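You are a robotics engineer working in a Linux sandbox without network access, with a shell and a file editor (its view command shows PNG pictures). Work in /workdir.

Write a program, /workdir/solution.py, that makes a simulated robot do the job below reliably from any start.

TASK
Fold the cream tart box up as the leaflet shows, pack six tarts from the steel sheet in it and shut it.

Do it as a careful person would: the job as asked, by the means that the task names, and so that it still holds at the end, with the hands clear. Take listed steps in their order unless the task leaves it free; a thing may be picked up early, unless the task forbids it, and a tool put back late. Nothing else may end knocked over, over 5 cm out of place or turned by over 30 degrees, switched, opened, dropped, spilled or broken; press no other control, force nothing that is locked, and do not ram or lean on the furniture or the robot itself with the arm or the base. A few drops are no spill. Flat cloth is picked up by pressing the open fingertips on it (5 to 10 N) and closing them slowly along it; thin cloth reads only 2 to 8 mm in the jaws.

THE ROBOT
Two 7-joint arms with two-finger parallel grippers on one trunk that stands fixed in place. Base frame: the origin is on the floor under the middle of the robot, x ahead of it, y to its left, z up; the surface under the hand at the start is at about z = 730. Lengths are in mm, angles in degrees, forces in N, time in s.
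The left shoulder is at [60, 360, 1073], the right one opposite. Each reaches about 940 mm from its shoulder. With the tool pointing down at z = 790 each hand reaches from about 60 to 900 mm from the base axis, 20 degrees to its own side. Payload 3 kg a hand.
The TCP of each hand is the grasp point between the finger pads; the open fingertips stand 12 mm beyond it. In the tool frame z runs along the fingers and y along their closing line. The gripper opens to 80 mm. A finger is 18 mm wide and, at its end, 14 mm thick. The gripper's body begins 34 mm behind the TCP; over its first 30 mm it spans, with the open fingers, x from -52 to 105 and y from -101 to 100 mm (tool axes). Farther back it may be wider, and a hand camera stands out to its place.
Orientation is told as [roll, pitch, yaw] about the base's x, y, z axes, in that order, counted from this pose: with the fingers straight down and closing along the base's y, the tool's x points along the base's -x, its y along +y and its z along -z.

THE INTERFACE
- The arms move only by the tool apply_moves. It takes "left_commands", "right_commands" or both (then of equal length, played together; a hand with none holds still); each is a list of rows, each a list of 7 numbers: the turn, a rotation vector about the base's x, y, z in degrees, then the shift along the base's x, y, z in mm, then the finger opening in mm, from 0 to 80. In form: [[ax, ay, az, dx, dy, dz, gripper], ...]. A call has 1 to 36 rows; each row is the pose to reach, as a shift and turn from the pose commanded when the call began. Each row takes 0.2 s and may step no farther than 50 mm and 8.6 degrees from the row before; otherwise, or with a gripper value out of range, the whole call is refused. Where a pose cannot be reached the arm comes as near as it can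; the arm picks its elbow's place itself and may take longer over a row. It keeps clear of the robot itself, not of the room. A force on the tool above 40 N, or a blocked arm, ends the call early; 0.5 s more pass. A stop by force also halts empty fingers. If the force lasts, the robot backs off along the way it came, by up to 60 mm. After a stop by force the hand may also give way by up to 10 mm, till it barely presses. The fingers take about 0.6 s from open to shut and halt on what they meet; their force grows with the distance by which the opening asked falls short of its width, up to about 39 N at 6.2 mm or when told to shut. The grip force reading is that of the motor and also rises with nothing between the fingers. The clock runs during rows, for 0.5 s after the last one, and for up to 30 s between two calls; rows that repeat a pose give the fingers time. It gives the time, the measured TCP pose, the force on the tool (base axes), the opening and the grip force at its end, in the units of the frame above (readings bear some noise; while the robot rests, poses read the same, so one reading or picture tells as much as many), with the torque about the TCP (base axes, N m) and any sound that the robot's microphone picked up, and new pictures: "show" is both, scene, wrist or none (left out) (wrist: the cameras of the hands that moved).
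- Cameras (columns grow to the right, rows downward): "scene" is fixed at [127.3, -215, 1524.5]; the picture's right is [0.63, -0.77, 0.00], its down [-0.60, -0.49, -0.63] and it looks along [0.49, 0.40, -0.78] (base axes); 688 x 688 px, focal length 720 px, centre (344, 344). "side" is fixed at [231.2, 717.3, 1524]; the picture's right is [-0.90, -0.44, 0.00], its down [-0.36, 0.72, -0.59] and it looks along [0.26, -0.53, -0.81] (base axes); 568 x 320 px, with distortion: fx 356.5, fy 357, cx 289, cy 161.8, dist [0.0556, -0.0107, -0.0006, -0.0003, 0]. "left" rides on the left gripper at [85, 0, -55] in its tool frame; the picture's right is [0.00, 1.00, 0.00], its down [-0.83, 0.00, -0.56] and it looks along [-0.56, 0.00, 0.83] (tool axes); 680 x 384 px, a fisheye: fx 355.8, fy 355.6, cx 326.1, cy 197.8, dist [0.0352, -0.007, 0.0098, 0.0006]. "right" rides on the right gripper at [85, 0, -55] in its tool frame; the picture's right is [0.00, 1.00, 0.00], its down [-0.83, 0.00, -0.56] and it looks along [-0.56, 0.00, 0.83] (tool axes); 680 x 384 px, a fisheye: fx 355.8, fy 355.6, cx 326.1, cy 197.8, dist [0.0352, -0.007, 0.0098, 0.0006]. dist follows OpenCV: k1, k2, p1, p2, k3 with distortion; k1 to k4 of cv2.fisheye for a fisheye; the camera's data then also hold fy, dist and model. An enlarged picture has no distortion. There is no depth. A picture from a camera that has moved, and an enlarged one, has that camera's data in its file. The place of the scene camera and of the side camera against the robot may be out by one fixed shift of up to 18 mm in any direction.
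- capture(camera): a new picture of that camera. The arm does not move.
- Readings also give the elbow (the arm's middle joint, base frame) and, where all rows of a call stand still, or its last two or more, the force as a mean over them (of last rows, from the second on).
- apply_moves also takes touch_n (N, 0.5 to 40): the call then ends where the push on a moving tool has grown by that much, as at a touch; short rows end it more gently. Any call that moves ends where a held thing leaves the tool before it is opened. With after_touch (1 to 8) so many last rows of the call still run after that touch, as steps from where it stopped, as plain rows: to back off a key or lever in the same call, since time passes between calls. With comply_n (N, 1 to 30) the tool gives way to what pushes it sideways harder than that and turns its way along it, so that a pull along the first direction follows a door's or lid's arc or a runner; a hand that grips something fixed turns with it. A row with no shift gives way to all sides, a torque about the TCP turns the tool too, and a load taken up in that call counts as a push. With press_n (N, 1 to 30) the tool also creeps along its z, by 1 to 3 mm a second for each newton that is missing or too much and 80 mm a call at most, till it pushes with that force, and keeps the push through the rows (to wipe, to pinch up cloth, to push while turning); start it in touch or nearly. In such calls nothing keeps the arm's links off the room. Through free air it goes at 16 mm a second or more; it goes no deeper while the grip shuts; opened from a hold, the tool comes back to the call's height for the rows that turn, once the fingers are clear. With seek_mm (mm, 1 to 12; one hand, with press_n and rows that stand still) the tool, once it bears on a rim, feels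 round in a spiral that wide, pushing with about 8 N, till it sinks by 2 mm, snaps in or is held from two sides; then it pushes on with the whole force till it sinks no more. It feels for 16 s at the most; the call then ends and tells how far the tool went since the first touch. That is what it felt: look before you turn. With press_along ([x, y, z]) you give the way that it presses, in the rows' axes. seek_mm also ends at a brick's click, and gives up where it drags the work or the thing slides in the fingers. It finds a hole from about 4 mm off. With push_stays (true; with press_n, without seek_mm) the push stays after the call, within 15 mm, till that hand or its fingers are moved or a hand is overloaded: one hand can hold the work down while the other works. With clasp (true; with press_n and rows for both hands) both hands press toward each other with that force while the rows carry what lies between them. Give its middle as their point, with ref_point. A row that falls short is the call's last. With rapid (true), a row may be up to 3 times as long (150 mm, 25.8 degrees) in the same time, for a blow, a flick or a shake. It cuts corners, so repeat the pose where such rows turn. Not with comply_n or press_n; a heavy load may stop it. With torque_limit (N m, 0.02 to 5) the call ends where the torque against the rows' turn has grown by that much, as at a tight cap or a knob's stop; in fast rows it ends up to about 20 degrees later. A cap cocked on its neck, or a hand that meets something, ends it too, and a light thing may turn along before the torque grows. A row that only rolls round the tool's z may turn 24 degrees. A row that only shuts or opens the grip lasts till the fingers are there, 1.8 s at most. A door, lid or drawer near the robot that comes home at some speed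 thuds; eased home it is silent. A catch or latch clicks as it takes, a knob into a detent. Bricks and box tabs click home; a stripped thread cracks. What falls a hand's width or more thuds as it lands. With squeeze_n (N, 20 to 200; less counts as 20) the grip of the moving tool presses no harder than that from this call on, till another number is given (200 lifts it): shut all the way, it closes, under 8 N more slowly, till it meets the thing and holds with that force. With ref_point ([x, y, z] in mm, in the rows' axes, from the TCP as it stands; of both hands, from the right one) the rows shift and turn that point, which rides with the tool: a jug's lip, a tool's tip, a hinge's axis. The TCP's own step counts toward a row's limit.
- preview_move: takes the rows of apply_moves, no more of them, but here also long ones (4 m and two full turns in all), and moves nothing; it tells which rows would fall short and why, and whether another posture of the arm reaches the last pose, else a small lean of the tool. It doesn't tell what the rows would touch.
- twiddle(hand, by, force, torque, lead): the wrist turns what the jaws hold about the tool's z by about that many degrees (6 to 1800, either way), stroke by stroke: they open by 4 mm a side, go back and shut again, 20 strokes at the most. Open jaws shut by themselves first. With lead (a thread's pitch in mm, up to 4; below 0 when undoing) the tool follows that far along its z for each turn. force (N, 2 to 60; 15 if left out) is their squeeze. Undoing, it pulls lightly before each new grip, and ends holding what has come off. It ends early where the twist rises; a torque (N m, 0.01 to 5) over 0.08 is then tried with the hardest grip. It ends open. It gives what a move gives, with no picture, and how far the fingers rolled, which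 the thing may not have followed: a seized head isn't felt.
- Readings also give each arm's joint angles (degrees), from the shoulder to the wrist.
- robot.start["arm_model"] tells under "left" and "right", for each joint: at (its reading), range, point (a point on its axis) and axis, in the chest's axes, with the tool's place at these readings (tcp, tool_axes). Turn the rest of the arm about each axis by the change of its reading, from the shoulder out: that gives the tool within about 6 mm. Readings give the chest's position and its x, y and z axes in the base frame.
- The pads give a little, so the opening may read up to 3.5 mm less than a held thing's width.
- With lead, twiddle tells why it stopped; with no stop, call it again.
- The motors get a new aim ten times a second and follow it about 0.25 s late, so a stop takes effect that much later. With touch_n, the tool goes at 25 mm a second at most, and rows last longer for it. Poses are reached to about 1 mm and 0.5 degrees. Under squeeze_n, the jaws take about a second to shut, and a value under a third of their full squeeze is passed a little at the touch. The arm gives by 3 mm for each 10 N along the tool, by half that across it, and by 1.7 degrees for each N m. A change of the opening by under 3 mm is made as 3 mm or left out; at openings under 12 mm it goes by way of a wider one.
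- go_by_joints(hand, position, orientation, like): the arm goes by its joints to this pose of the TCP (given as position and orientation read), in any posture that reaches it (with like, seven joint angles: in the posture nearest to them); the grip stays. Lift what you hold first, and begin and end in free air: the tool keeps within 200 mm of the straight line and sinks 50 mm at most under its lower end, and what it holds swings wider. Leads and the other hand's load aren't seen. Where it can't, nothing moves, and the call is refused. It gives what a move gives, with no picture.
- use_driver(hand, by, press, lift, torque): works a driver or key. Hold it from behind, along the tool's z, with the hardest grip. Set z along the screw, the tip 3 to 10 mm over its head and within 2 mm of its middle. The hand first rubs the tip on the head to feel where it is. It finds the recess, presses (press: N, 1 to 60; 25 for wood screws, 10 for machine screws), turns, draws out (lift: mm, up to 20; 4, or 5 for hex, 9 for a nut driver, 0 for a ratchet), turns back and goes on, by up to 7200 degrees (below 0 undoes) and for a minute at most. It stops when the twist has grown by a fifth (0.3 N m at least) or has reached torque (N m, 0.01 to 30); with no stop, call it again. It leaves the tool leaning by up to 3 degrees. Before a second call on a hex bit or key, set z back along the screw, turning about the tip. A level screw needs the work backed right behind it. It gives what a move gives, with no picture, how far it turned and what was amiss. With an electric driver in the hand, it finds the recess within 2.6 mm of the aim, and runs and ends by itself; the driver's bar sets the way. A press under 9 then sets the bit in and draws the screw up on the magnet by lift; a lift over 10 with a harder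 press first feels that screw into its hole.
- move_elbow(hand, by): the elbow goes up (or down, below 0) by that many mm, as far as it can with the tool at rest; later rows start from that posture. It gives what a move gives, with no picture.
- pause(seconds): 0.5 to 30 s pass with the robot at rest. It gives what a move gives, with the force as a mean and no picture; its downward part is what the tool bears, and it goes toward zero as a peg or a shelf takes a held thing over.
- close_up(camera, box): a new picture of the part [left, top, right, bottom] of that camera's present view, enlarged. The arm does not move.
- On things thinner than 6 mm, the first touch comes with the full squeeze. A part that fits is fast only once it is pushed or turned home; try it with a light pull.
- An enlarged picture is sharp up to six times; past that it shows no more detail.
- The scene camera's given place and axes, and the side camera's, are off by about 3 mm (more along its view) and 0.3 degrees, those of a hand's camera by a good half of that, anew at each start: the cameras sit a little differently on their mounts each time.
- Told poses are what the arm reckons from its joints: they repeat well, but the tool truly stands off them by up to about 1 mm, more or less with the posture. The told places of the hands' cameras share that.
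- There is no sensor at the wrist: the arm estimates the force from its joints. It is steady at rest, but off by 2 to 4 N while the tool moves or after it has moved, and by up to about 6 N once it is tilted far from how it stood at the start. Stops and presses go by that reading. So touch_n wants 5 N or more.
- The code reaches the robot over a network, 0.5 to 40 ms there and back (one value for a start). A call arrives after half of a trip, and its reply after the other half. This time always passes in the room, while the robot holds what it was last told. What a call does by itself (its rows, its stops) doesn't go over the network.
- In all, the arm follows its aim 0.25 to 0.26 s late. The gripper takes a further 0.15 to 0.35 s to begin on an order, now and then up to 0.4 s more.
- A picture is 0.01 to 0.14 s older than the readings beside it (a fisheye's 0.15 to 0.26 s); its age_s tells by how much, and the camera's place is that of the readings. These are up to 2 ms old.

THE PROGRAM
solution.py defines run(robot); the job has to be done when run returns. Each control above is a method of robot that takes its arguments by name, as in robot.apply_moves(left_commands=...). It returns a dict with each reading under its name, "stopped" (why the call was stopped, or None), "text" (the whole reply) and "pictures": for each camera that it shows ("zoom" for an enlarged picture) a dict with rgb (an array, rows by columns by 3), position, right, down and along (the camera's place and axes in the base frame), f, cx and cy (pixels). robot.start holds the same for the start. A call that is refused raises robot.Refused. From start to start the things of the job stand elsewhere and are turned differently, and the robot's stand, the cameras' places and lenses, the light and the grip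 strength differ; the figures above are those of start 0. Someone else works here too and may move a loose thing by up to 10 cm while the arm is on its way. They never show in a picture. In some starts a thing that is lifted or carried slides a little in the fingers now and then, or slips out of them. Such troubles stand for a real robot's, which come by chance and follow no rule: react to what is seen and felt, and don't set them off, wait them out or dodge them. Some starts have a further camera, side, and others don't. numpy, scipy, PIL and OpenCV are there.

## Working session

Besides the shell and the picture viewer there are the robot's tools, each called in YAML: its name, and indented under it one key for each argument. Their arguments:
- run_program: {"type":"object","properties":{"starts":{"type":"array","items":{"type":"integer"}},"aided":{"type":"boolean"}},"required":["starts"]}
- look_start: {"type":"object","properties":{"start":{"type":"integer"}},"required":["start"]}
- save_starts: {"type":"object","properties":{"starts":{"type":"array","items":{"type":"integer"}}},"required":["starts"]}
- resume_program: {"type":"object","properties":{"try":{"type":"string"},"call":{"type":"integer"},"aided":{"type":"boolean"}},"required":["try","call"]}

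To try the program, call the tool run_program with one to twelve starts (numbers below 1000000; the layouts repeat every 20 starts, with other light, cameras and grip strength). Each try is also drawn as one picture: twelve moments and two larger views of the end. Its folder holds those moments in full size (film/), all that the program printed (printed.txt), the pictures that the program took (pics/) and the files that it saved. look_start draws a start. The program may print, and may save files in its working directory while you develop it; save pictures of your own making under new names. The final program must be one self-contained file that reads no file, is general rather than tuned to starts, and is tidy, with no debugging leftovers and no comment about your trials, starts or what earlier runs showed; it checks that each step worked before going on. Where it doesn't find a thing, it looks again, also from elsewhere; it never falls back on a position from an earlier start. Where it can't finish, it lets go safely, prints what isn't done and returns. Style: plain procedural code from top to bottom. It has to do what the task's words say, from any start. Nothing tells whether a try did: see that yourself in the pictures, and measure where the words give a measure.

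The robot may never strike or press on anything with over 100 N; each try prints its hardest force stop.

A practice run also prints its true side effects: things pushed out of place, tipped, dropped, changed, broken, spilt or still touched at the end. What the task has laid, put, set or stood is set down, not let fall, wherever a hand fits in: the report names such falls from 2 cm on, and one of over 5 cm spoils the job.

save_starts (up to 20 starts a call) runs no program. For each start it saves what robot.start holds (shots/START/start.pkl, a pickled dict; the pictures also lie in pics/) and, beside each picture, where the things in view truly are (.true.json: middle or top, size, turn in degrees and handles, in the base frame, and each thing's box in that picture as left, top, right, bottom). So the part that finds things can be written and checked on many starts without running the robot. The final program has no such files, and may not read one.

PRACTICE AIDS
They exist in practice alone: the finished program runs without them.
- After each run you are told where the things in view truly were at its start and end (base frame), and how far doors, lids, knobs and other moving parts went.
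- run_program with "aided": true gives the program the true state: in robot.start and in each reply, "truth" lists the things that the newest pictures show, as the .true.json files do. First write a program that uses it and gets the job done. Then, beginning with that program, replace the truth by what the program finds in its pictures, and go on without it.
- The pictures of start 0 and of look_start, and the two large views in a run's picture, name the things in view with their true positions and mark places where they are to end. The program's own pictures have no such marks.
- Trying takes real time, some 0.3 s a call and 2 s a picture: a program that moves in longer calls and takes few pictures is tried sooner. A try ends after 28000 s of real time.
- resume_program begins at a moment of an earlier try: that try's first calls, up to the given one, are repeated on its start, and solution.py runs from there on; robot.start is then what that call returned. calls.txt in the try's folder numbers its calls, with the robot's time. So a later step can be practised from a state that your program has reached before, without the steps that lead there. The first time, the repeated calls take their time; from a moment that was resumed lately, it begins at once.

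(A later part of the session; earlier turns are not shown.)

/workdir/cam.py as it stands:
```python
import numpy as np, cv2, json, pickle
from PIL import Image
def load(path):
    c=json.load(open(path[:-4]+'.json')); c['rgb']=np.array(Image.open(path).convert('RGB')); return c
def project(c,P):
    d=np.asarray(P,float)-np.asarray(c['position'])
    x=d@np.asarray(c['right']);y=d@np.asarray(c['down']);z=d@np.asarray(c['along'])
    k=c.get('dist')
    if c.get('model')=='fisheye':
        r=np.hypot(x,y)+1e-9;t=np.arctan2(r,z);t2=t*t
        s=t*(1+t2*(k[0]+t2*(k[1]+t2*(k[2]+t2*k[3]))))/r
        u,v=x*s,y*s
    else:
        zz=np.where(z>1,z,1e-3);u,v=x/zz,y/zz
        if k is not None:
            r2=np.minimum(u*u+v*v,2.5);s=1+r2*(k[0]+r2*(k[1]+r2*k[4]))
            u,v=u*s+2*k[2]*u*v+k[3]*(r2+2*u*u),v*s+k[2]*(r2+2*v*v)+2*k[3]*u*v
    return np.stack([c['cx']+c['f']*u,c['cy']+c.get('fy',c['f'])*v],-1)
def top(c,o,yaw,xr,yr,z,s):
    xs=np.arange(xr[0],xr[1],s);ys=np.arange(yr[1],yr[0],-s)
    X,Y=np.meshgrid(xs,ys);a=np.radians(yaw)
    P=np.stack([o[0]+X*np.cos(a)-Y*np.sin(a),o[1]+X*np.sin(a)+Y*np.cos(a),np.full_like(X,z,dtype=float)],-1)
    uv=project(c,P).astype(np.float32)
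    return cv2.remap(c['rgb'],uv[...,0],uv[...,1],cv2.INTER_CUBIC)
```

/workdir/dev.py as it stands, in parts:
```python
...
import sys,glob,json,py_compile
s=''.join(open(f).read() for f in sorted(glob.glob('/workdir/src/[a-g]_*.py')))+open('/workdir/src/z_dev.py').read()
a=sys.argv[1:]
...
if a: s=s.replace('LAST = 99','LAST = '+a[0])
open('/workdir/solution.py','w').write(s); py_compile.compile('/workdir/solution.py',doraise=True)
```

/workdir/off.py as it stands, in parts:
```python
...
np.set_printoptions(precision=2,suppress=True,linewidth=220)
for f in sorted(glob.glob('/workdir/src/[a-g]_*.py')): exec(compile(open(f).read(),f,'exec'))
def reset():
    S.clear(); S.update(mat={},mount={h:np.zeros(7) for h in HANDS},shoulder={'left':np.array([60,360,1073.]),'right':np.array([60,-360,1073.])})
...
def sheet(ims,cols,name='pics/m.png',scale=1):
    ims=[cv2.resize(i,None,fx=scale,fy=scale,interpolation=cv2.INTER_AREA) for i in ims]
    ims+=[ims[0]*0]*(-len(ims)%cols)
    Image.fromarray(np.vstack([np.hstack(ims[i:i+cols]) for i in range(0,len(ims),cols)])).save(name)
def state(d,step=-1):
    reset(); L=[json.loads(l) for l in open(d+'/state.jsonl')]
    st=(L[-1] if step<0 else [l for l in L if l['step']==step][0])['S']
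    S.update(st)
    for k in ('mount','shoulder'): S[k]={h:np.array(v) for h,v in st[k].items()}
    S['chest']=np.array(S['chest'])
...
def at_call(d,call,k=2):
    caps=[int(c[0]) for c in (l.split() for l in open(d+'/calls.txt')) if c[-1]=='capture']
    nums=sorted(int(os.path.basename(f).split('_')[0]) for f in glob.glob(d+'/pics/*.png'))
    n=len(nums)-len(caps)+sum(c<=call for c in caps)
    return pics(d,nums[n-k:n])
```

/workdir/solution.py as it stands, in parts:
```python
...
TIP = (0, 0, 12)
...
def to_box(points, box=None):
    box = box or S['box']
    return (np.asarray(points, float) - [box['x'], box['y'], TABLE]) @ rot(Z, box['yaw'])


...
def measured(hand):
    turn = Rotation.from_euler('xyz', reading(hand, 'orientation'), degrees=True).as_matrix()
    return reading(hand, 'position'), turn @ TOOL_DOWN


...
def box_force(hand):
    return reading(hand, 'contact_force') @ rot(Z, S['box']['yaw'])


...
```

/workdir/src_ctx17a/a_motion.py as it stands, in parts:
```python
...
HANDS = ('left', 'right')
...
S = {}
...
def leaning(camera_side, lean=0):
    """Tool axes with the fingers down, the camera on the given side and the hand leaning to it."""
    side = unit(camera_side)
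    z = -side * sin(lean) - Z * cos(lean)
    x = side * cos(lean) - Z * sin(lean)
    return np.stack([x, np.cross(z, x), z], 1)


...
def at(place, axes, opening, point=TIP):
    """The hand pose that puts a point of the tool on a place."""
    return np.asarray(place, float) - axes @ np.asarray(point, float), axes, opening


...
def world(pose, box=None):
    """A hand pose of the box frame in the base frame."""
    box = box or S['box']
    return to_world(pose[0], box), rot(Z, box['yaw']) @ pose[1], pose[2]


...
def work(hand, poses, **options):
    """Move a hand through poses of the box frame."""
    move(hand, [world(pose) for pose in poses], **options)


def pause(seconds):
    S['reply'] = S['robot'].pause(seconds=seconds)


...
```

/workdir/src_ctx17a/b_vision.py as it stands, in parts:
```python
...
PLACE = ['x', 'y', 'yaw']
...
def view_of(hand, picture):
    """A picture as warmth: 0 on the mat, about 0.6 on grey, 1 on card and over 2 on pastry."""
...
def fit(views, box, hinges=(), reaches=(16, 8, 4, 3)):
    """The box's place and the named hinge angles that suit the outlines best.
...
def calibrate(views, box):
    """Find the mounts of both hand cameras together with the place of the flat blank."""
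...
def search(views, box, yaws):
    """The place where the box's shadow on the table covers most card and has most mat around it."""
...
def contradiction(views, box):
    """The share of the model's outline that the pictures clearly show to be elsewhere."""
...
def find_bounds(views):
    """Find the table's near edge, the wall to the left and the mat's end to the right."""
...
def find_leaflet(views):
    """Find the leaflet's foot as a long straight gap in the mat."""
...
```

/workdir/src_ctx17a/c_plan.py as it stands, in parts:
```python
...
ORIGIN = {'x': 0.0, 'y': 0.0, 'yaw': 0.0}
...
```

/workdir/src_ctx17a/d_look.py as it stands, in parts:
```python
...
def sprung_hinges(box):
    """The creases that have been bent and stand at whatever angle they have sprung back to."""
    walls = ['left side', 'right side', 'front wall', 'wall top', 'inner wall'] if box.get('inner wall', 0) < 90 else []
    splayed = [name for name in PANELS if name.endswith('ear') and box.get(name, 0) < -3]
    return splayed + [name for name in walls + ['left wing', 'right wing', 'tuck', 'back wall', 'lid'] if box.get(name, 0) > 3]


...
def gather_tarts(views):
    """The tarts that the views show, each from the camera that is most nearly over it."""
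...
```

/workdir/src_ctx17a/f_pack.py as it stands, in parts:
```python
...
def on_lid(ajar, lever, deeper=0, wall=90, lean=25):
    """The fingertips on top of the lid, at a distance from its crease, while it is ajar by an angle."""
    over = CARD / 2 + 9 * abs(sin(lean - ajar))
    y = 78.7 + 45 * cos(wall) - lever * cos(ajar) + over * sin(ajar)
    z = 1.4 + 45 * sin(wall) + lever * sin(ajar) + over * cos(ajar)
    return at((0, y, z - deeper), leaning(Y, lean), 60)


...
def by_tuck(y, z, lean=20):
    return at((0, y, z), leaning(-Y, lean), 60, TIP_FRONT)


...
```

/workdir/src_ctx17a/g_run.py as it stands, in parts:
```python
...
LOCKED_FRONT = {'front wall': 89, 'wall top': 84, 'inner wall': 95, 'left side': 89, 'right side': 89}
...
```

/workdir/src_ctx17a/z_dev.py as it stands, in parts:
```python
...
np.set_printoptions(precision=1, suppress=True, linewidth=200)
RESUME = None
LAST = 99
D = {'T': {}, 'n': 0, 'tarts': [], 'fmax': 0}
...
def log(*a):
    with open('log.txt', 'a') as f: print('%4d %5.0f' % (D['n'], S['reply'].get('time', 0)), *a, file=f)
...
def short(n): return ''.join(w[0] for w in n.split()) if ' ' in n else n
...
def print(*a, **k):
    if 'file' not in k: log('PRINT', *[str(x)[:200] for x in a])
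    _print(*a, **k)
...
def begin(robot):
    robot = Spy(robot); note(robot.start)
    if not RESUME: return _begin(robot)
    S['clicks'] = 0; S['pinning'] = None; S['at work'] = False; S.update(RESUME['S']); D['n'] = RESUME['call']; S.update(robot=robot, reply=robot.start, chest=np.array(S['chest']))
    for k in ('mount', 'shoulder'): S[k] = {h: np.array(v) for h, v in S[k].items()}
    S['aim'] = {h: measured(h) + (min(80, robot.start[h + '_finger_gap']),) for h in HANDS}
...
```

View /workdir/runs/127_start1004/film.png

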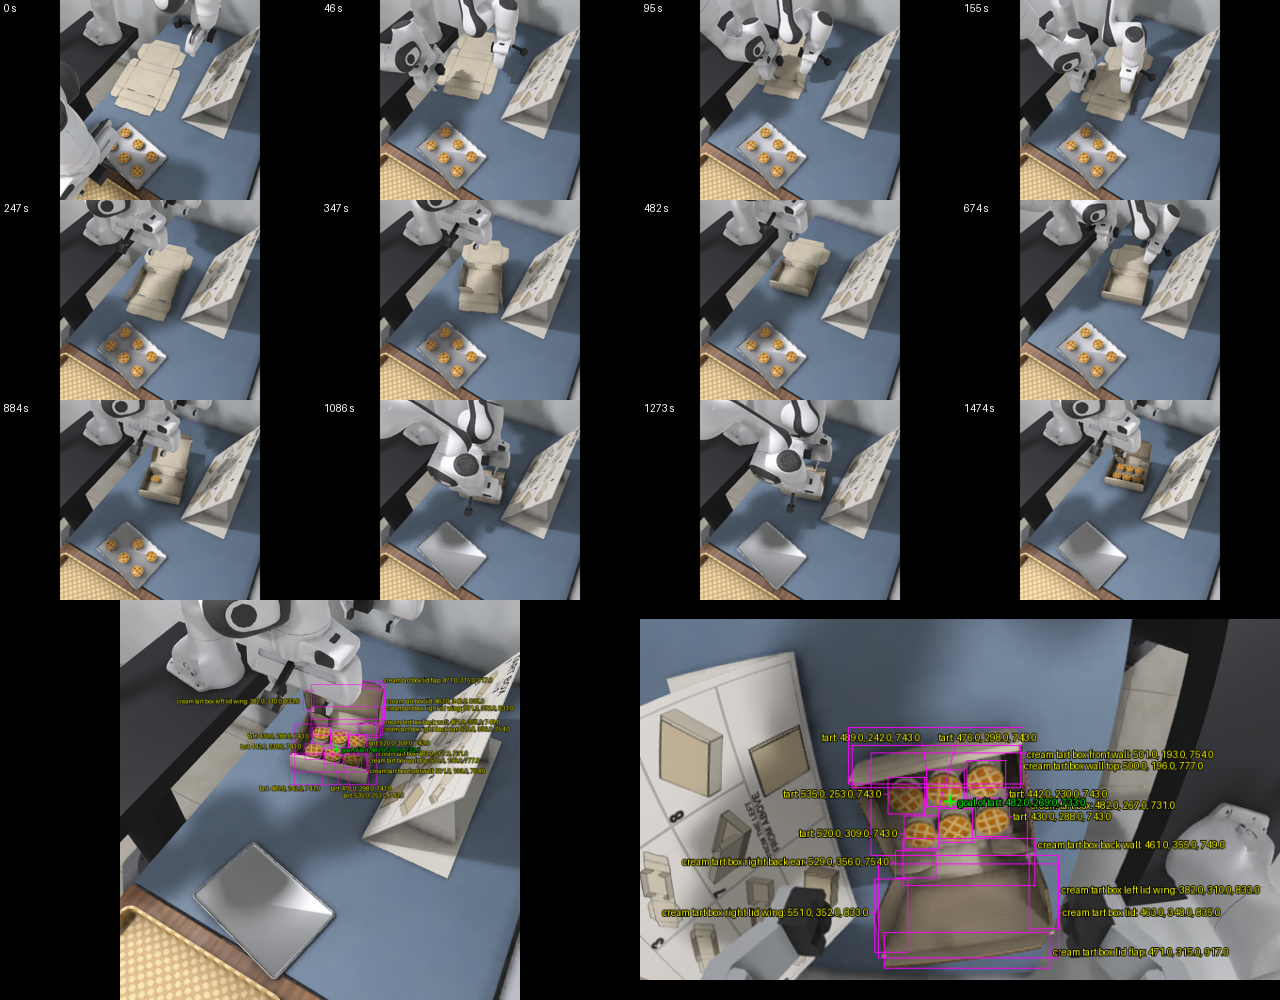

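```bash
cd /workdir; awk '$1>=560' runs/127_start1004/calls.txt | awk '{printf "%s:%s:%s ", $1,int($2),substr($4,1,3)}' | fold -w 200; ls runs/127_start1004/pics | wc -l; ls runs/127_start1004/film
```

```text
560:998:app 561:999:app 562:1001:pau 563:1001:app 564:1003:app 565:1006:app 566:1006:cap 567:1006:cap 568:1006:cap 569:1009:app 570:1009:cap 571:1009:cap 572:1009:cap 573:1011:app 574:1011:cap 575:101
2:app 576:1013:app 577:1014:app 578:1015:app 579:1019:app 580:1020:go_ 581:1021:cap 582:1021:cap 583:1024:app 584:1025:go_ 585:1025:cap 586:1029:app 587:1029:cap 588:1030:app 589:1031:app 590:1032:app
 591:1034:pau 592:1034:app 593:1036:app 594:1039:app 595:1039:cap 596:1040:cap 597:1040:cap 598:1042:app 599:1042:cap 600:1042:cap 601:1043:cap 602:1044:app 603:1044:cap 604:1046:app 605:1047:app 606:
1048:app 607:1049:app 608:1053:app 609:1054:go_ 610:1056:go_ 611:1056:cap 612:1056:cap 613:1060:app 614:1061:go_ 615:1061:cap 616:1065:app 617:1067:app 618:1067:cap 619:1067:cap 620:1067:pre 621:1068:
app 622:1070:app 623:1072:app 624:1080:app 625:1081:app 626:1084:app 627:1086:app 628:1090:app 629:1092:app 630:1094:app 631:1096:app 632:1098:app 633:1108:pau 634:1110:app 635:1112:app 636:1115:app 6
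37:1116:go_ 638:1118:go_ 639:1118:cap 640:1118:cap 641:1122:app 642:1124:app 643:1124:cap 644:1124:cap 645:1124:pre 646:1125:app 647:1127:app 648:1129:app 649:1133:app 650:1136:app 651:1138:app 652:11
42:app 653:1145:app 654:1146:app 655:1148:app 656:1150:app 657:1152:app 658:1153:app 659:1157:app 660:1158:go_ 661:1158:cap 662:1158:cap 663:1160:app 664:1160:cap 665:1161:cap 666:1167:app 667:1168:ap
p 668:1168:cap 669:1168:cap 670:1169:pre 671:1170:app 672:1172:app 673:1174:app 674:1178:app 675:1180:app 676:1183:app 677:1187:app 678:1189:app 679:1191:app 680:1193:app 681:1194:app 682:1196:app 683
:1198:app 684:1201:app 685:1203:go_ 686:1204:go_ 687:1204:cap 688:1204:cap 689:1207:app 690:1207:cap 691:1207:cap 692:1213:app 693:1215:app 694:1215:cap 695:1215:cap 696:1215:pre 697:1216:app 698:1218
:app 699:1220:app 700:1224:app 701:1227:app 702:1229:app 703:1233:app 704:1235:app 705:1237:app 706:1239:app 707:1241:app 708:1243:app 709:1244:app 710:1247:app 711:1248:go_ 712:1250:go_ 713:1250:cap 
714:1250:cap 715:1253:app 716:1253:cap 717:1253:cap 718:1258:app 719:1260:app 720:1260:cap 721:1260:cap 722:1261:pre 723:1261:app 724:1264:app 725:1266:app 726:1269:app 727:1272:app 728:1274:app 729:1
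279:app 730:1281:app 731:1283:app 732:1284:app 733:1286:app 734:1288:app 735:1290:app 736:1293:app 737:1294:go_ 738:1296:go_ 739:1296:cap 740:1296:cap 741:1298:app 742:1298:cap 743:1298:cap 744:1305:a
pp 745:1307:app 746:1307:cap 747:1307:cap 748:1307:pre 749:1308:app 750:1310:app 751:1312:app 752:1316:app 753:1319:app 754:1321:app 755:1325:app 756:1327:app 757:1329:app 758:1331:app 759:1333:app 76
0:1343:pau 761:1345:app 762:1347:app 763:1350:app 764:1352:go_ 765:1352:cap 766:1352:cap 767:1354:app 768:1354:cap 769:1355:cap 770:1362:app 771:1363:app 772:1363:cap 773:1363:cap 774:1364:pre 775:136
5:app 776:1367:app 777:1369:app 778:1373:app 779:1375:app 780:1378:app 781:1382:app 782:1385:app 783:1386:app 784:1388:app 785:1390:app 786:1400:pau 787:1402:app 788:1404:app 789:1407:app 790:1409:go_
 791:1411:go_ 792:1411:cap 793:1411:cap 794:1413:app 795:1413:cap 796:1413:cap 797:1418:app 798:1418:cap 799:1418:cap 800:1425:app 801:1427:app 802:1427:cap 803:1427:cap 804:1427:pre 805:1428:app 806:
1430:app 807:1432:app 808:1436:app 809:1439:app 810:1441:app 811:1445:app 812:1447:app 813:1449:app 814:1451:app 815:1453:app 816:1463:pau 817:1465:app 818:1467:app 819:1470:app 820:1472:go_ 821:1472:
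cap 822:1472:cap 823:1474:app 420
00_0s.png
01_46s.png
02_95s.png
03_155s.png
04_247s.png
05_347s.png
06_482s.png
07_674s.png
08_884s.png
09_1086s.png
10_1273s.png
11_1474s.png
```

```bash
cd /workdir; cat > t17b.py <<'EOF'
from off import *
d='runs/127_start1004'; reset()
ims=[]
for c in (611,612,615,618,619,639,640,643,644):
    v=at_call(d,c,1)[0]
    im=v['pic']['rgb'].copy(); cv2.putText(im,str(c),(10,30),0,1,(255,0,0),2); ims.append(im)
sheet(ims[:12],3,scale=0.85)
EOF
python3 t17b.py
```

```text
(no output)
```

View /workdir/pics/m.png

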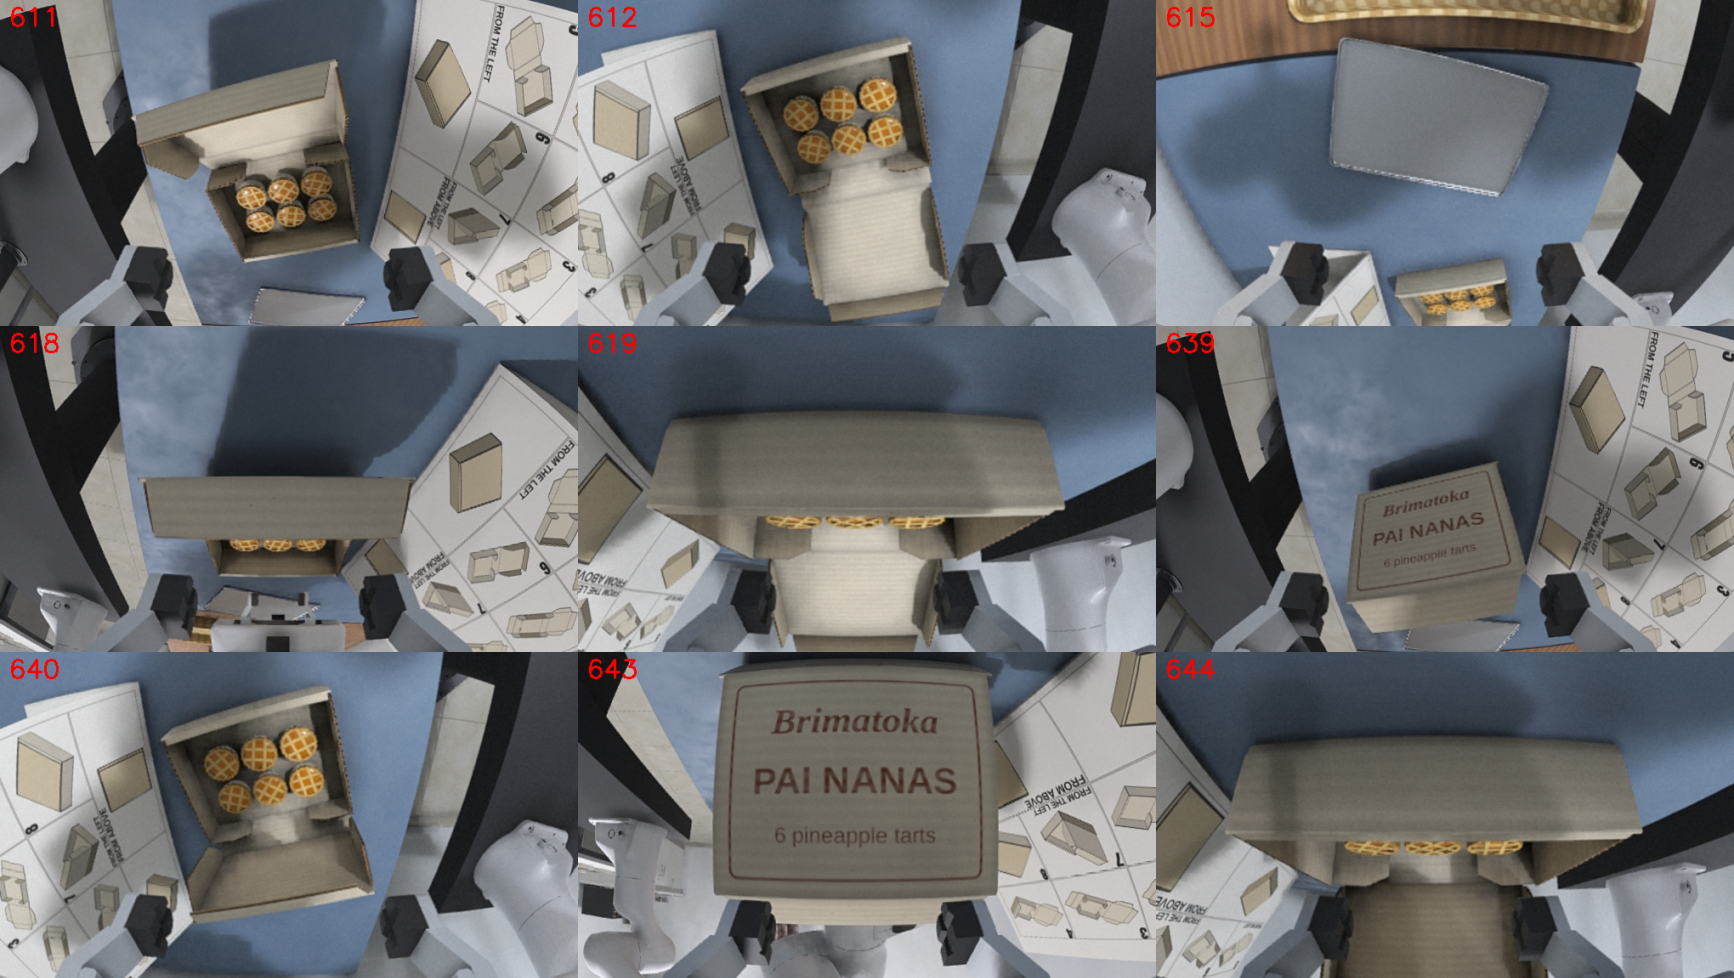

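```bash
cd /workdir; cat >> off.py <<'EOF'
def recalibrate(d):
    reset(); caps=[int(c[0]) for c in (l.split() for l in open(d+'/calls.txt')) if c[-1]=='capture']
    V=at_call(d,caps[5],6); fresh,blank=V[:2],V[2:]
    S['box']=fit(fresh,search(fresh,ORIGIN,np.arange(-180,180,5)))[0]
    S['box']=calibrate(blank,fit(blank,S['box'])[0])
    views=V+pics0(d); find_bounds(views); S['sheet']=cv2.minAreaRect(np.float32(gather_tarts(views))); S['sheet top']=26; find_leaflet(views)
def pics0(d):
    out=[]
    for h in HANDS:
        for f in glob.glob(d+'/pics/000_%s.png'%h):
            c=load(f); v=view_of(h,c); v['file']=f; v['pic']=c; out.append(v)
    return out
def bs(b): return '(%.1f %.1f %.1f) '%(b['x'],b['y'],b['yaw'])+' '.join('%s=%.0f'%(''.join(w[0] for w in k.split()) if ' ' in k else k,v) for k,v in b.items() if k not in PLACE)
EOF
cat > t17d.py <<'EOF'
from off import *
import pickle
d='runs/127_start1004'; recalibrate(d); print(S['box'],S['mount'],S['leaflet'],S['sheet'])
box={'x':480,'y':250,'yaw':15,**LOCKED_FRONT,'left back ear':86,'right back ear':86,'left front ear':86,'right front ear':86,'left wing':91,'right wing':91,'tuck':66,'back wall':38,'lid':3}
for c in (582,612,619):
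    V=at_call(d,c,2)
    if c==582: box=fit(V,search(V,box,np.arange(0,30,4)))[0]
    box,n,sp=fit(V,box,sprung_hinges(box)+['lid'],(10,6,4,3)); print(c,bs(box),n,sp,contradiction(V,box))
    if c==612: keep=dict(box)
pickle.dump((dict(S),keep),open('/tmp/s1004.pkl','wb'))
for c in (640,662,688,714):
    V=at_call(d,c,2); box.update({'back wall':55,'lid':53,'tuck':45})
    box=fit(V,search(V,box,np.arange(0,30,4)))[0]
    for _ in range(2): box,n,sp=fit(V,box,sprung_hinges(box),(10,6,4,3))
    print(c,bs(box),n,sp,contradiction(V,box))
EOF
python3 t17d.py
```

```text
{'x': 412.67870284348805, 'y': 182.9119277318164, 'yaw': 8.457610014490605} {'left': array([ 0.01,  0.34, -0.17, -0.07, -0.07, -0.01,  0.05]), 'right': array([ 1.1 ,  0.57, -1.51, -0.  , -0.01, -0.06, -0.01])} (np.float64(644.0), np.float64(288.0), np.float64(2.0)) ((544.749755859375, -148.92160034179688), (73.39312744140625, 144.86749267578125), 76.69151306152344)
582 (498.5 193.3 14.8) fw=89 wt=84 iw=95 ls=89 rs=89 lbe=86 rbe=86 lfe=86 rfe=86 lw=91 rw=90 tuck=67 bw=36 lid=7 470 0.21675468018329253 0.0
612 (498.1 193.6 14.8) fw=89 wt=84 iw=95 ls=89 rs=89 lbe=86 rbe=86 lfe=86 rfe=86 lw=91 rw=89 tuck=67 bw=36 lid=7 470 0.21621664554649625 0.0
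619 (498.6 193.3 14.7) fw=89 wt=84 iw=95 ls=89 rs=89 lbe=86 rbe=86 lfe=86 rfe=86 lw=90 rw=89 tuck=64 bw=31 lid=13 404 0.1707593252067697 0.009900990099009901
640 (499.9 190.5 15.3) fw=89 wt=84 iw=95 ls=89 rs=89 lbe=86 rbe=86 lfe=86 rfe=86 lw=93 rw=90 tuck=51 bw=53 lid=52 415 0.299053291491041 0.0
662 (808.0 224.0 0.0) fw=89 wt=84 iw=95 ls=89 rs=89 lbe=86 rbe=86 lfe=86 rfe=86 lw=93 rw=90 tuck=45 bw=55 lid=53 0 29.154759474226502 1.0
688 (497.3 204.6 15.1) fw=89 wt=84 iw=95 ls=89 rs=89 lbe=86 rbe=86 lfe=86 rfe=86 lw=95 rw=104 tuck=45 bw=83 lid=66 227 0.451890582153084 0.2775
714 (808.0 220.0 0.0) fw=89 wt=84 iw=95 ls=89 rs=89 lbe=86 rbe=86 lfe=86 rfe=86 lw=95 rw=104 tuck=45 bw=55 lid=53 0 29.154759474226502 1.0
```

```bash
cd /workdir; cat > mkres.py <<'EOF'
"""mkres.py PICKLE STEP CALL: harness build from a state rebuilt offline; extra code is read from stdin"""
import sys,glob,pickle,py_compile,numpy as np,json
def plain(v):
    if isinstance(v, dict): return {k: plain(x) for k, x in v.items()}
    if isinstance(v, (list, tuple, np.ndarray)): return [plain(x) for x in v]
    return v.item() if isinstance(v, np.generic) else v
S,box=pickle.load(open(sys.argv[1],'rb'))
base=[json.loads(l) for l in open('/workdir/runs/123_start164/state.jsonl')][-1]['S']
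st={**base,**plain(S),'box':plain(box),'sheet top':10 if sys.argv[2]=='13' else 26,'shunned':[]}
for k in ('shoulder','arms','chest'): st.pop(k)
s=''.join(open(f).read() for f in sorted(glob.glob('/workdir/src/[a-g]_*.py')))+open('/workdir/src/z_dev.py').read()
s=s.replace('RESUME = None','RESUME = '+repr({'step':int(sys.argv[2]),'call':int(sys.argv[3]),'S':{**st,**{k:base[k] for k in ('shoulder','arms','chest')}}}))
open('/workdir/solution.py','w').write(s+sys.stdin.read()); py_compile.compile('/workdir/solution.py',doraise=True)
EOF
cat > tr_lid.txt <<'EOF'

TRIES = 1
_mb = move_both
def move_both(ways, *a, **k):
    _mb(ways, *a, **k)
    if S['at work'] and any(x.name == 'shut_lid' for x in traceback.extract_stack()):
        S['robot'].capture(camera='right'); S['robot'].capture(camera='scene')
        log(' tr', *[to_box(measured(h)[0] + measured(h)[1] @ TIP) for h in HANDS], 'F', box_force('left').round(), box_force('right').round(), ' '.join('%s=%.1f' % (short(n), D['T'][n]['now']) for n in ('back wall', 'lid', 'tuck', 'left wing', 'right wing', 'front wall', 'wall top') if n in D['T']), D['T']['cream tart box']['centre'], D['T']['cream tart box']['yaw'], D['T']['cream tart box']['tilt'])
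EOF
python3 mkres.py /tmp/s1004.pkl 13 615 < tr_lid.txt; python3 -c "
import json
for d in ('123_start164','123_start160'):
    s=[json.loads(l) for l in open('runs/'+d+'/state.jsonl')][-1]['S']; print(s['chest'],s['shoulder'],list(s))"
```

```text
[-0.1, 0.1, 1073.1] {'left': [59.9, 360.1, 1073.1], 'right': [59.9, -359.9, 1073.1]} ['arms', 'chest', 'clicks', 'pinning', 'mat', 'mount', 'at work', 'shoulder', 'shunned', 'box', 'edge', 'mat end', 'wall', 'sheet', 'sheet top', 'leaflet', 'pinned at']
[-0.1, 0.0, 1073.1] {'left': [59.9, 360.0, 1073.1], 'right': [59.9, -360.0, 1073.1]} ['arms', 'chest', 'clicks', 'pinning', 'mat', 'mount', 'at work', 'shoulder', 'shunned', 'box', 'edge', 'mat end', 'wall', 'sheet', 'sheet top', 'leaflet', 'pinned at']
```

resume_program:
  try: "127_start1004"
  call: 615
  aided: true

```text
start 1004: the program ran to its end; ended at 1120 s after 51 calls; force stops 1, the hardest at 40 N; side effects: none; picture: runs/128_start1004/film.png
truly, at the start (base frame, mm): cream tart box middle [412.0, 183.0, 731.0], turned 9.0 degrees; tart middle [608.0, -202.0, 744.0], turned -103.0 degrees; cream tart box inside top [412.0, 185.0, 733.0], turned 9.0 degrees; tart middle [482.0, -97.0, 744.0], turned 22.0 degrees; tart middle [554.0, -113.0, 744.0], turned -28.0 degrees; tart middle [625.0, -130.0, 744.0], turned -78.0 degrees; tart middle [466.0, -169.0, 744.0], turned -3.0 degrees; tart middle [537.0, -185.0, 744.0], turned -53.0 degrees; leaflet middle [738.0, 290.0, 863.0], turned -89.0 degrees; cream tart box right back ear middle [510.0, 298.0, 731.0], turned to 0.0 degrees (shut 90.0, open 0.0); cream tart box right side middle [525.0, 200.0, 731.0], turned to 0.0 degrees (shut 90.0, open 0.0); basket middle [505.0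, -375.0, 748.0], turned -90.0 degrees; cream tart box right lid wing middle [486.0, 393.0, 731.0], turned to 0.0 degrees (shut 90.0, open 0.0); cream tart box right front ear middle [540.0, 99.0, 731.0], turned to -0.0 degrees (shut 90.0, open 0.0); cream tart box back wall middle [398.0, 281.0, 731.0], turned to -0.0 degrees (shut 90.0, open 0.0); steel sheet middle [545.0, -149.0, 734.0], turned 77.0 degrees
truly, at the end (base frame, mm): cream tart box middle [498.0, 191.0, 731.0], turned 14.0 degrees; tart middle [447.0, 207.0, 743.0], turned 20.0 degrees; cream tart box inside top [498.0, 193.0, 733.0], turned 14.0 degrees; tart middle [492.0, 219.0, 743.0], turned -30.0 degrees; tart middle [536.0, 231.0, 743.0], turned -104.0 degrees; tart middle [457.0, 160.0, 743.0], turned -62.0 degrees; tart middle [503.0, 172.0, 743.0], turned -4.0 degrees; tart middle [549.0, 183.0, 743.0], turned -53.0 degrees; cream tart box wall top middle [517.0, 120.0, 777.0], turned to 86.6 degrees (shut 90.0, open 0.0); cream tart box lid middle [497.0, 198.0, 775.0], turned to 93.5 degrees (shut 90.0, open 0.0); cream tart box lid flap middle [515.0, 128.0, 756.0], turned to 86.0 degrees (shut 90.0, open 0.0); cream tart box inner wall middle [516.0, 124.0, 755.0], turned to 92.4 degrees (shut 90.0, open 0.0); cream tart box front wall middle [518.0, 117.0, 754.0], turned to 89.4 degrees (shut 90.0, open 0.0); cream tart box left lid wing middle [413.0, 174.0, 758.0], turned to 91.2 degrees (shut 90.0, open 0.0); cream tart box left side middle [410.0, 169.0, 754.0], turned to 89.9 degrees (shut 90.0, open 0.0); cream tart box right lid wing middle [581.0, 217.0, 758.0], turned to 91.8 degrees (shut 90.0, open 0.0)
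truly, parts that move: cream tart box right back ear turns from 90 (shut) to 0 (open) degrees: 0 at the start, -24.1 to 145.6 on the way, 90.4 at the end; cream tart box right side turns from 90 (shut) to 0 (open) degrees: 0 at the start, 0 to 144.6 on the way, 89.5 at the end; cream tart box right lid wing turns from 90 (shut) to 0 (open) degrees: 0 at the start, 0 to 153.9 on the way, 91.8 at the end; cream tart box right front ear turns from 90 (shut) to 0 (open) degrees: -0 at the start, -24.2 to 150.3 on the way, 89.6 at the end; cream tart box back wall turns from 90 (shut) to 0 (open) degrees: -0 at the start, -0.3 to 90.6 on the way, 87.2 at the end; cream tart box lid turns from 90 (shut) to 0 (open) degrees: -0 at the start, -0 to 93.5 on the way, 93.5 at the end; cream tart box lid flap turns from 90 (shut) to 0 (open) degrees: 0 at the start, 0 to 117.8 on the way, 86 at the end; cream tart box inner wall turns from 90 (shut) to 0 (open) degrees: 0 at the start, 0 to 108.8 on the way, 92.4 at the end
The box is folded, packed and shut.
```

```bash
cd /workdir; grep -v '  fit' runs/128*/log.txt | cut -c1-260
```

```text
 615  1061 STEP 13 shutting the lid
 615  1061   room [20. 11.] 20
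 623  1069  tr [ -0.3 246.5 206. ] [ -0.  -77.7  56.7] F [ 1. -0.  0.] [-0. -1.  2.] lid=4.1 tuck=67.6 lw=91.8 rw=91.3 fw=89.4 wt=86.7 [498.0, 193.0, 731.0] 15.0 0
 626  1071  tr [ -0.3 246.5 206. ] [ -0.  -77.8  47.4] F [ 1. -0.  0.] [-3. -1. 10.] lid=4.1 tuck=67.6 lw=91.8 rw=91.3 fw=89.4 wt=86.7 [498.0, 193.0, 731.0] 15.0 0
 629  1073  tr [  0.2 246.5  75.7] [  0.2 -78.   47.3] F [1. 0. 2.] [-3. -1. 10.] lid=4.1 tuck=76.8 lw=91.8 rw=91.3 fw=89.4 wt=86.7 [498.0, 193.0, 731.0] 15.0 0
 633  1082  tr [ 0.2 41.1 80. ] [  0.7 -78.4  47. ] F [-1. -2.  2.] [-1. -1.  8.] bw=90.5 lid=50.0 tuck=67.2 lw=91.8 rw=91.2 fw=89.4 wt=86.7 [498.0, 193.0, 731.0] 15.0 0
 636  1085  tr [ 0.3 41.2 79.7] [  -0.3 -113.7   97.2] F [-0. -1.  1.] [-1.  0.  2.] bw=90.6 lid=50.1 tuck=67.2 lw=91.8 rw=91.2 fw=89.3 wt=86.7 [498.0, 193.0, 731.0] 15.0 0
 639  1087  tr [ 0.5 32.7 67. ] [  -0.3 -113.5   97.3] F [-1.  3.  2.] [-1.  0.  2.] bw=90.6 lid=65.3 tuck=67.2 lw=91.8 rw=91.2 fw=89.3 wt=86.7 [498.0, 192.0, 731.0] 15.0 0
 642  1092  tr [ 0.8 33.  67.2] [  0.2 -64.8  70.2] F [-1.  4.  1.] [-1. -3.  1.] bw=88.9 lid=66.9 tuck=115.6 lw=91.8 rw=91.2 fw=89.4 wt=86.7 [498.0, 192.0, 731.0] 14.0 0
 645  1094  tr [ 0.7 30.4 62. ] [ -0.7 -67.5  55.6] F [-1.  3.  8.] [-1. -3. -0.] bw=89.5 lid=75.1 tuck=117.8 lw=91.8 rw=91.2 fw=89.4 wt=86.6 [498.0, 192.0, 731.0] 14.0 0
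 648  1096  tr [ 0.5 30.2 59.7] [ -0.2 -88.3  59.7] F [0. 2. 2.] [-0. -0. -0.] bw=89.0 lid=78.9 tuck=94.7 lw=91.8 rw=91.2 fw=89.3 wt=86.6 [498.0, 192.0, 731.0] 14.0 0
 651  1098  tr [ 0.2 30.2 59.7] [   0.1 -169.5  110.7] F [-1.  1.  3.] [-1.  2. -0.] bw=89.0 lid=78.9 tuck=94.7 lw=91.8 rw=91.2 fw=89.3 wt=86.6 [498.0, 191.0, 731.0] 14.0 0
 654  1100  tr [ 0.6 28.4 50. ] [  -0.3 -170.5  110.2] F [-2. -0.  7.] [-0.  1. -0.] bw=89.8 lid=92.9 tuck=87.2 lw=91.8 rw=91.2 fw=89.3 wt=86.6 [498.0, 191.0, 731.0] 14.0 0
 658  1112  tr [ 0.1 28.2 60.5] [  -0.2 -170.6  110.1] F [-1. -2. -2.] [-0.  1. -0.] bw=87.2 lid=93.5 tuck=86.0 lw=91.8 rw=91.2 fw=89.3 wt=86.6 [498.0, 191.0, 731.0] 14.0 0
 661  1114  tr [  0.5  28.3 150.7] [  -0.1 -170.6  110. ] F [ 0. -1. -3.] [-0.  1. -0.] bw=87.2 lid=93.5 tuck=86.0 lw=91.8 rw=91.2 fw=89.4 wt=86.6 [498.0, 191.0, 731.0] 14.0 0
 666  1120   located moved 2.7 (498.6 192.0 14.2) fw=89 wt=84 iw=95 ls=89 rs=89 lbe=86 rbe=86 lfe=86 rfe=86 lw=88 rw=87 tuck=67 bw=87 lid=89 | TRUE (498 191 14 t0) tuck=86 rw=91 lid=94 lw=92 wt=87 rfe=90 fw=89 iw=92 rs=90 lfe=90 ls=90 rbe=90 bw=87 lbe=90
 666  1120 PRINT The box is folded, packed and shut.
```

```bash
cd /workdir; cat > t17b.py <<'EOF'
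from off import *
d='runs/127_start1004'; reset()
ims=[]
for c in (661,662,669,687,688,695,713,714,721,764+1,766,773):
    v=at_call(d,c,1)[0]
    im=v['pic']['rgb'].copy(); cv2.putText(im,str(c),(10,30),0,1,(255,0,0),2); ims.append(im)
sheet(ims[:12],3,scale=0.85)
EOF
python3 t17b.py
```

```text
(no output)
```

View /workdir/pics/m.png

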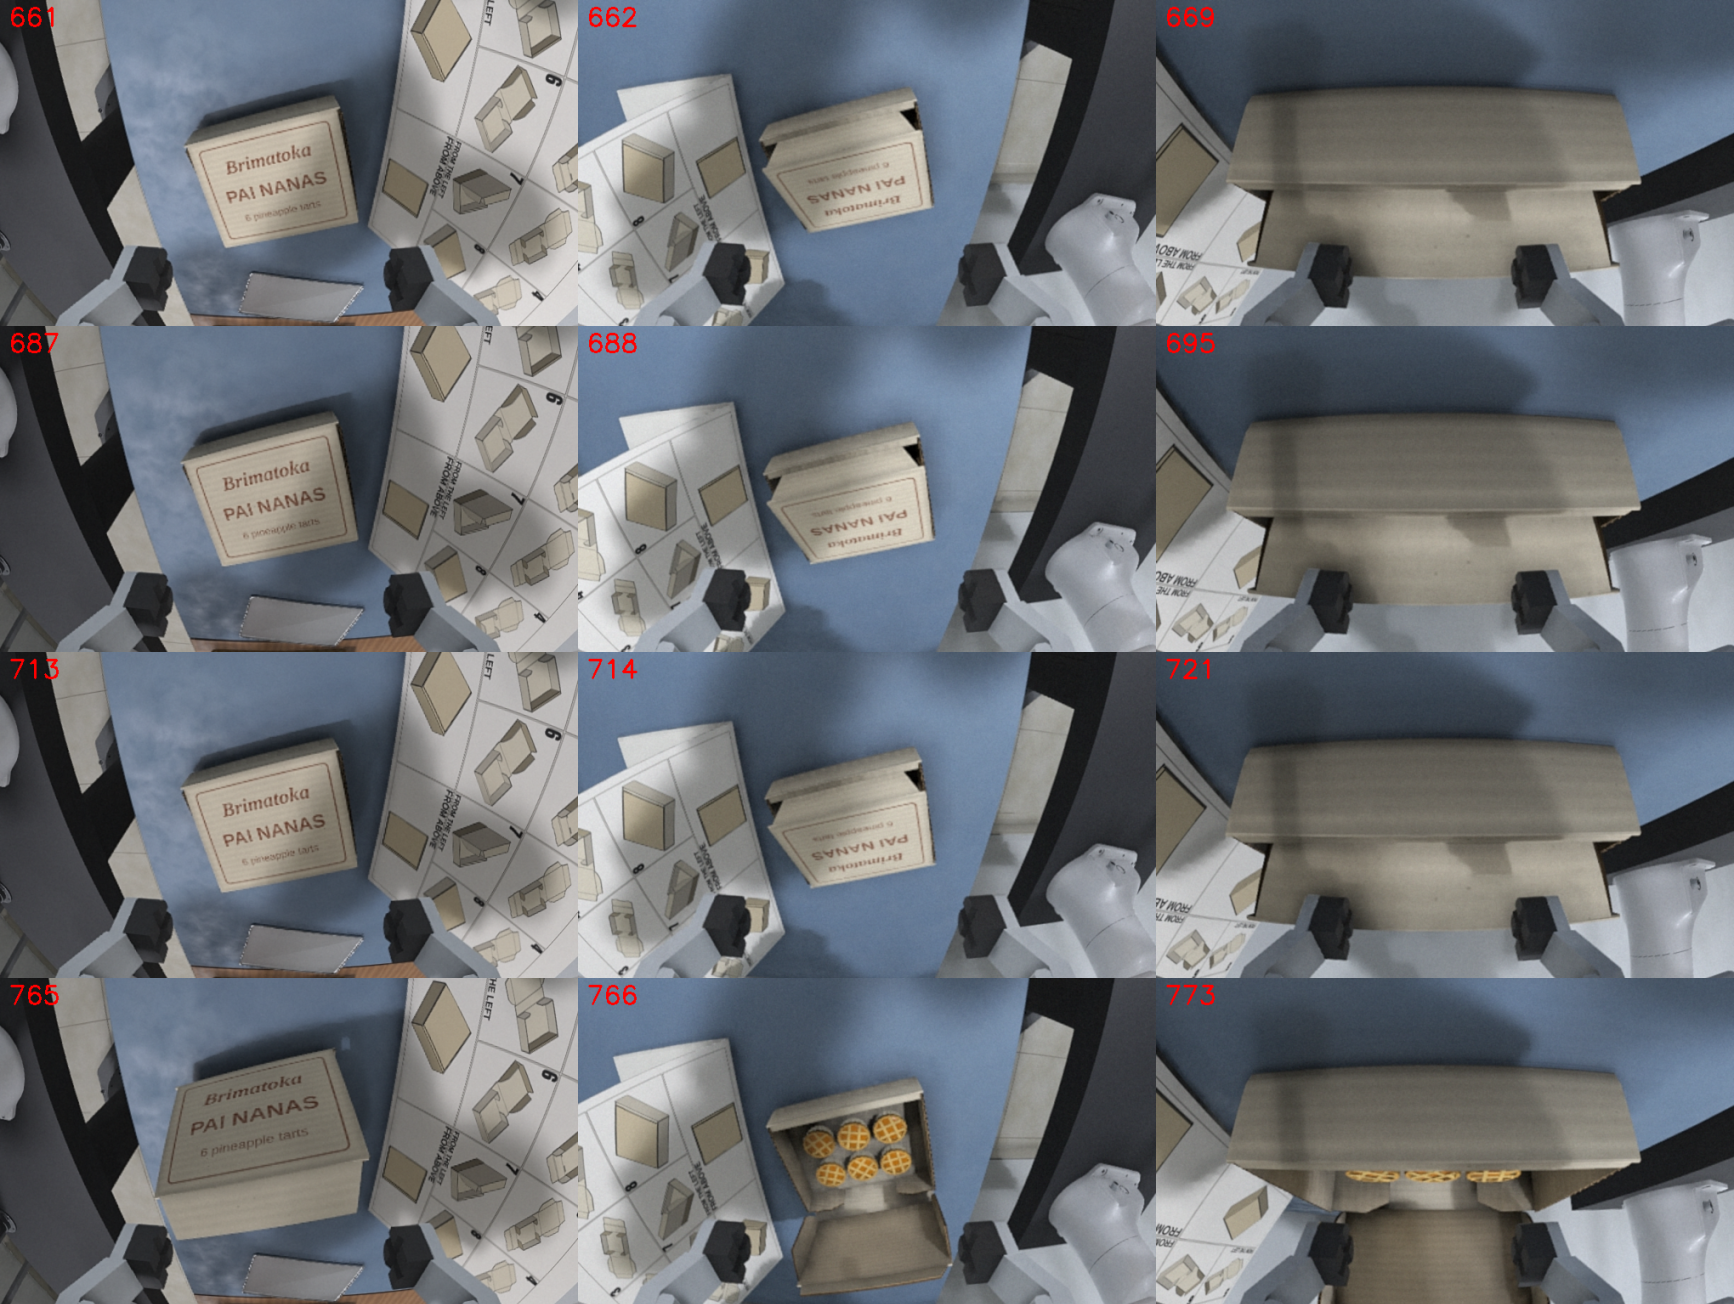

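```bash
cd /workdir; cat > tr_lid2.txt <<'EOF'

TRIES = 3
def tr(tag=''):
    S['robot'].capture(camera='right'); S['robot'].capture(camera='scene')
    log(' tr' + tag, *[to_box(measured(h)[0] + measured(h)[1] @ TIP) for h in HANDS], 'F', box_force('left').round(), box_force('right').round(), ' '.join('%s=%.1f' % (short(n), D['T'][n]['now']) for n in ('back wall', 'lid', 'tuck', 'left wing', 'right wing') if n in D['T']), D['T']['cream tart box']['centre'][:2], D['T']['cream tart box']['yaw'], D['T']['cream tart box']['tilt'])
_mb = move_both
def move_both(ways, *a, **k):
    try: _mb(ways, *a, **k)
    finally:
        if S['at work'] and any(x.name == 'shut_lid' for x in traceback.extract_stack()): tr()
_shut = shut_lid
def shut_lid():
    if D.get('once'): return _shut()
    D['once'] = True; S['at work'] = True
    S['aim'] = {'left': world(on_lid(12, 50, 1)), 'right': world(by_tuck(-58, 59))}
    tr('0')
    work('right', [by_tuck(-80, 62)], mm=4)
    work('right', [at((0, -170, 110), leaning(-Y), 60)], mm=20)
    work('left', [on_lid(ajar, 50, 3) for ajar in (10, 8, 6, 4, 2, 0)] + [on_lid(0, 50, 4)])
    pause(10)
    work('left', [on_lid(0, 50, -10)], mm=2)
    work('left', [on_lid(0, 50, -100)], mm=20)
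EOF
python3 mkres.py /tmp/s1004.pkl 13 629 < tr_lid2.txt
```

```text
(no output)
```

resume_program:
  try: "127_start1004"
  call: 629
  aided: true

```text
start 1004: the program ran to its end; ended at 1208 s after 115 calls; force stops 2, the hardest at 41 N; side effects: none; picture: runs/129_start1004/film.png
truly, at the start (base frame, mm): cream tart box middle [412.0, 183.0, 731.0], turned 9.0 degrees; tart middle [608.0, -202.0, 744.0], turned -103.0 degrees; cream tart box inside top [412.0, 185.0, 733.0], turned 9.0 degrees; tart middle [482.0, -97.0, 744.0], turned 22.0 degrees; tart middle [554.0, -113.0, 744.0], turned -28.0 degrees; tart middle [625.0, -130.0, 744.0], turned -78.0 degrees; tart middle [466.0, -169.0, 744.0], turned -3.0 degrees; tart middle [537.0, -185.0, 744.0], turned -53.0 degrees; leaflet middle [738.0, 290.0, 863.0], turned -89.0 degrees; cream tart box right back ear middle [510.0, 298.0, 731.0], turned to 0.0 degrees (shut 90.0, open 0.0); cream tart box right side middle [525.0, 200.0, 731.0], turned to 0.0 degrees (shut 90.0, open 0.0); basket middle [505.0, -375.0, 748.0], turned -90.0 degrees; cream tart box right lid wing middle [486.0, 393.0, 731.0], turned to 0.0 degrees (shut 90.0, open 0.0); cream tart box right front ear middle [540.0, 99.0, 731.0], turned to -0.0 degrees (shut 90.0, open 0.0); cream tart box back wall middle [398.0, 281.0, 731.0], turned to -0.0 degrees (shut 90.0, open 0.0); steel sheet middle [545.0, -149.0, 734.0], turned 77.0 degrees
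truly, at the end (base frame, mm): cream tart box middle [496.0, 205.0, 731.0], turned 15.0 degrees; cream tart box lid flap middle [513.0, 143.0, 794.0], turned to 87.8 degrees (shut 90.0, open 0.0); cream tart box wall top middle [515.0, 134.0, 777.0], turned to 86.6 degrees (shut 90.0, open 0.0); cream tart box lid middle [494.0, 215.0, 794.0], turned to 79.9 degrees (shut 90.0, open 0.0); cream tart box back wall middle [476.0, 280.0, 754.0], turned to 85.7 degrees (shut 90.0, open 0.0); cream tart box front wall middle [516.0, 130.0, 754.0], turned to 89.3 degrees (shut 90.0, open 0.0); cream tart box right lid wing middle [579.0, 230.0, 778.0], turned to 90.5 degrees (shut 90.0, open 0.0); cream tart box left lid wing middle [411.0, 186.0, 778.0], turned to 90.4 degrees (shut 90.0, open 0.0); cream tart box right side middle [585.0, 228.0, 754.0], turned to 89.0 degrees (shut 90.0, open 0.0); cream tart box left side middle [408.0, 181.0, 754.0], turned to 89.9 degrees (shut 90.0, open 0.0); leaflet middle [738.0, 290.0, 863.0], turned -89.0 degrees; steel sheet middle [545.0, -149.0, 734.0], turned 77.0 degrees
truly, parts that move: cream tart box right back ear turns from 90 (shut) to 0 (open) degrees: 0 at the start, 0 to 90.1 on the way, 89.2 at the end; cream tart box right side turns from 90 (shut) to 0 (open) degrees: 0 at the start, 0 to 89 on the way, 89 at the end; cream tart box right lid wing turns from 90 (shut) to 0 (open) degrees: 0 at the start, 0 to 91.8 on the way, 90.5 at the end; cream tart box right front ear turns from 90 (shut) to 0 (open) degrees: -0 at the start, -0 to -0 on the way, -0 at the end; cream tart box back wall turns from 90 (shut) to 0 (open) degrees: -0 at the start, -0 to 90.6 on the way, 85.7 at the end; cream tart box lid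 flap turns from 90 (shut) to 0 (open) degrees: 67.6 at the start, 48 to 114.6 on the way, 87.8 at the end; cream tart box left lid wing turns from 90 (shut) to 0 (open) degrees: 91.3 at the start, 90.4 to 91.3 on the way, 90.4 at the end; cream tart box lid turns from 90 (shut) to 0 (open) degrees: 4.1 at the start, 4.1 to 86.7 on the way, 79.9 at the end
Trouble: stopped in row 7 (left hand): the force on the tool passed its limit at 41 N (the readings are from after the stop); the commanded pose is now the measured one
Trouble: stopped in row 6 (left hand): the force on the tool passed its limit at 41 N (the readings are from after the stop); the commanded pose is now the measured one
The box is folded, packed and shut.
```

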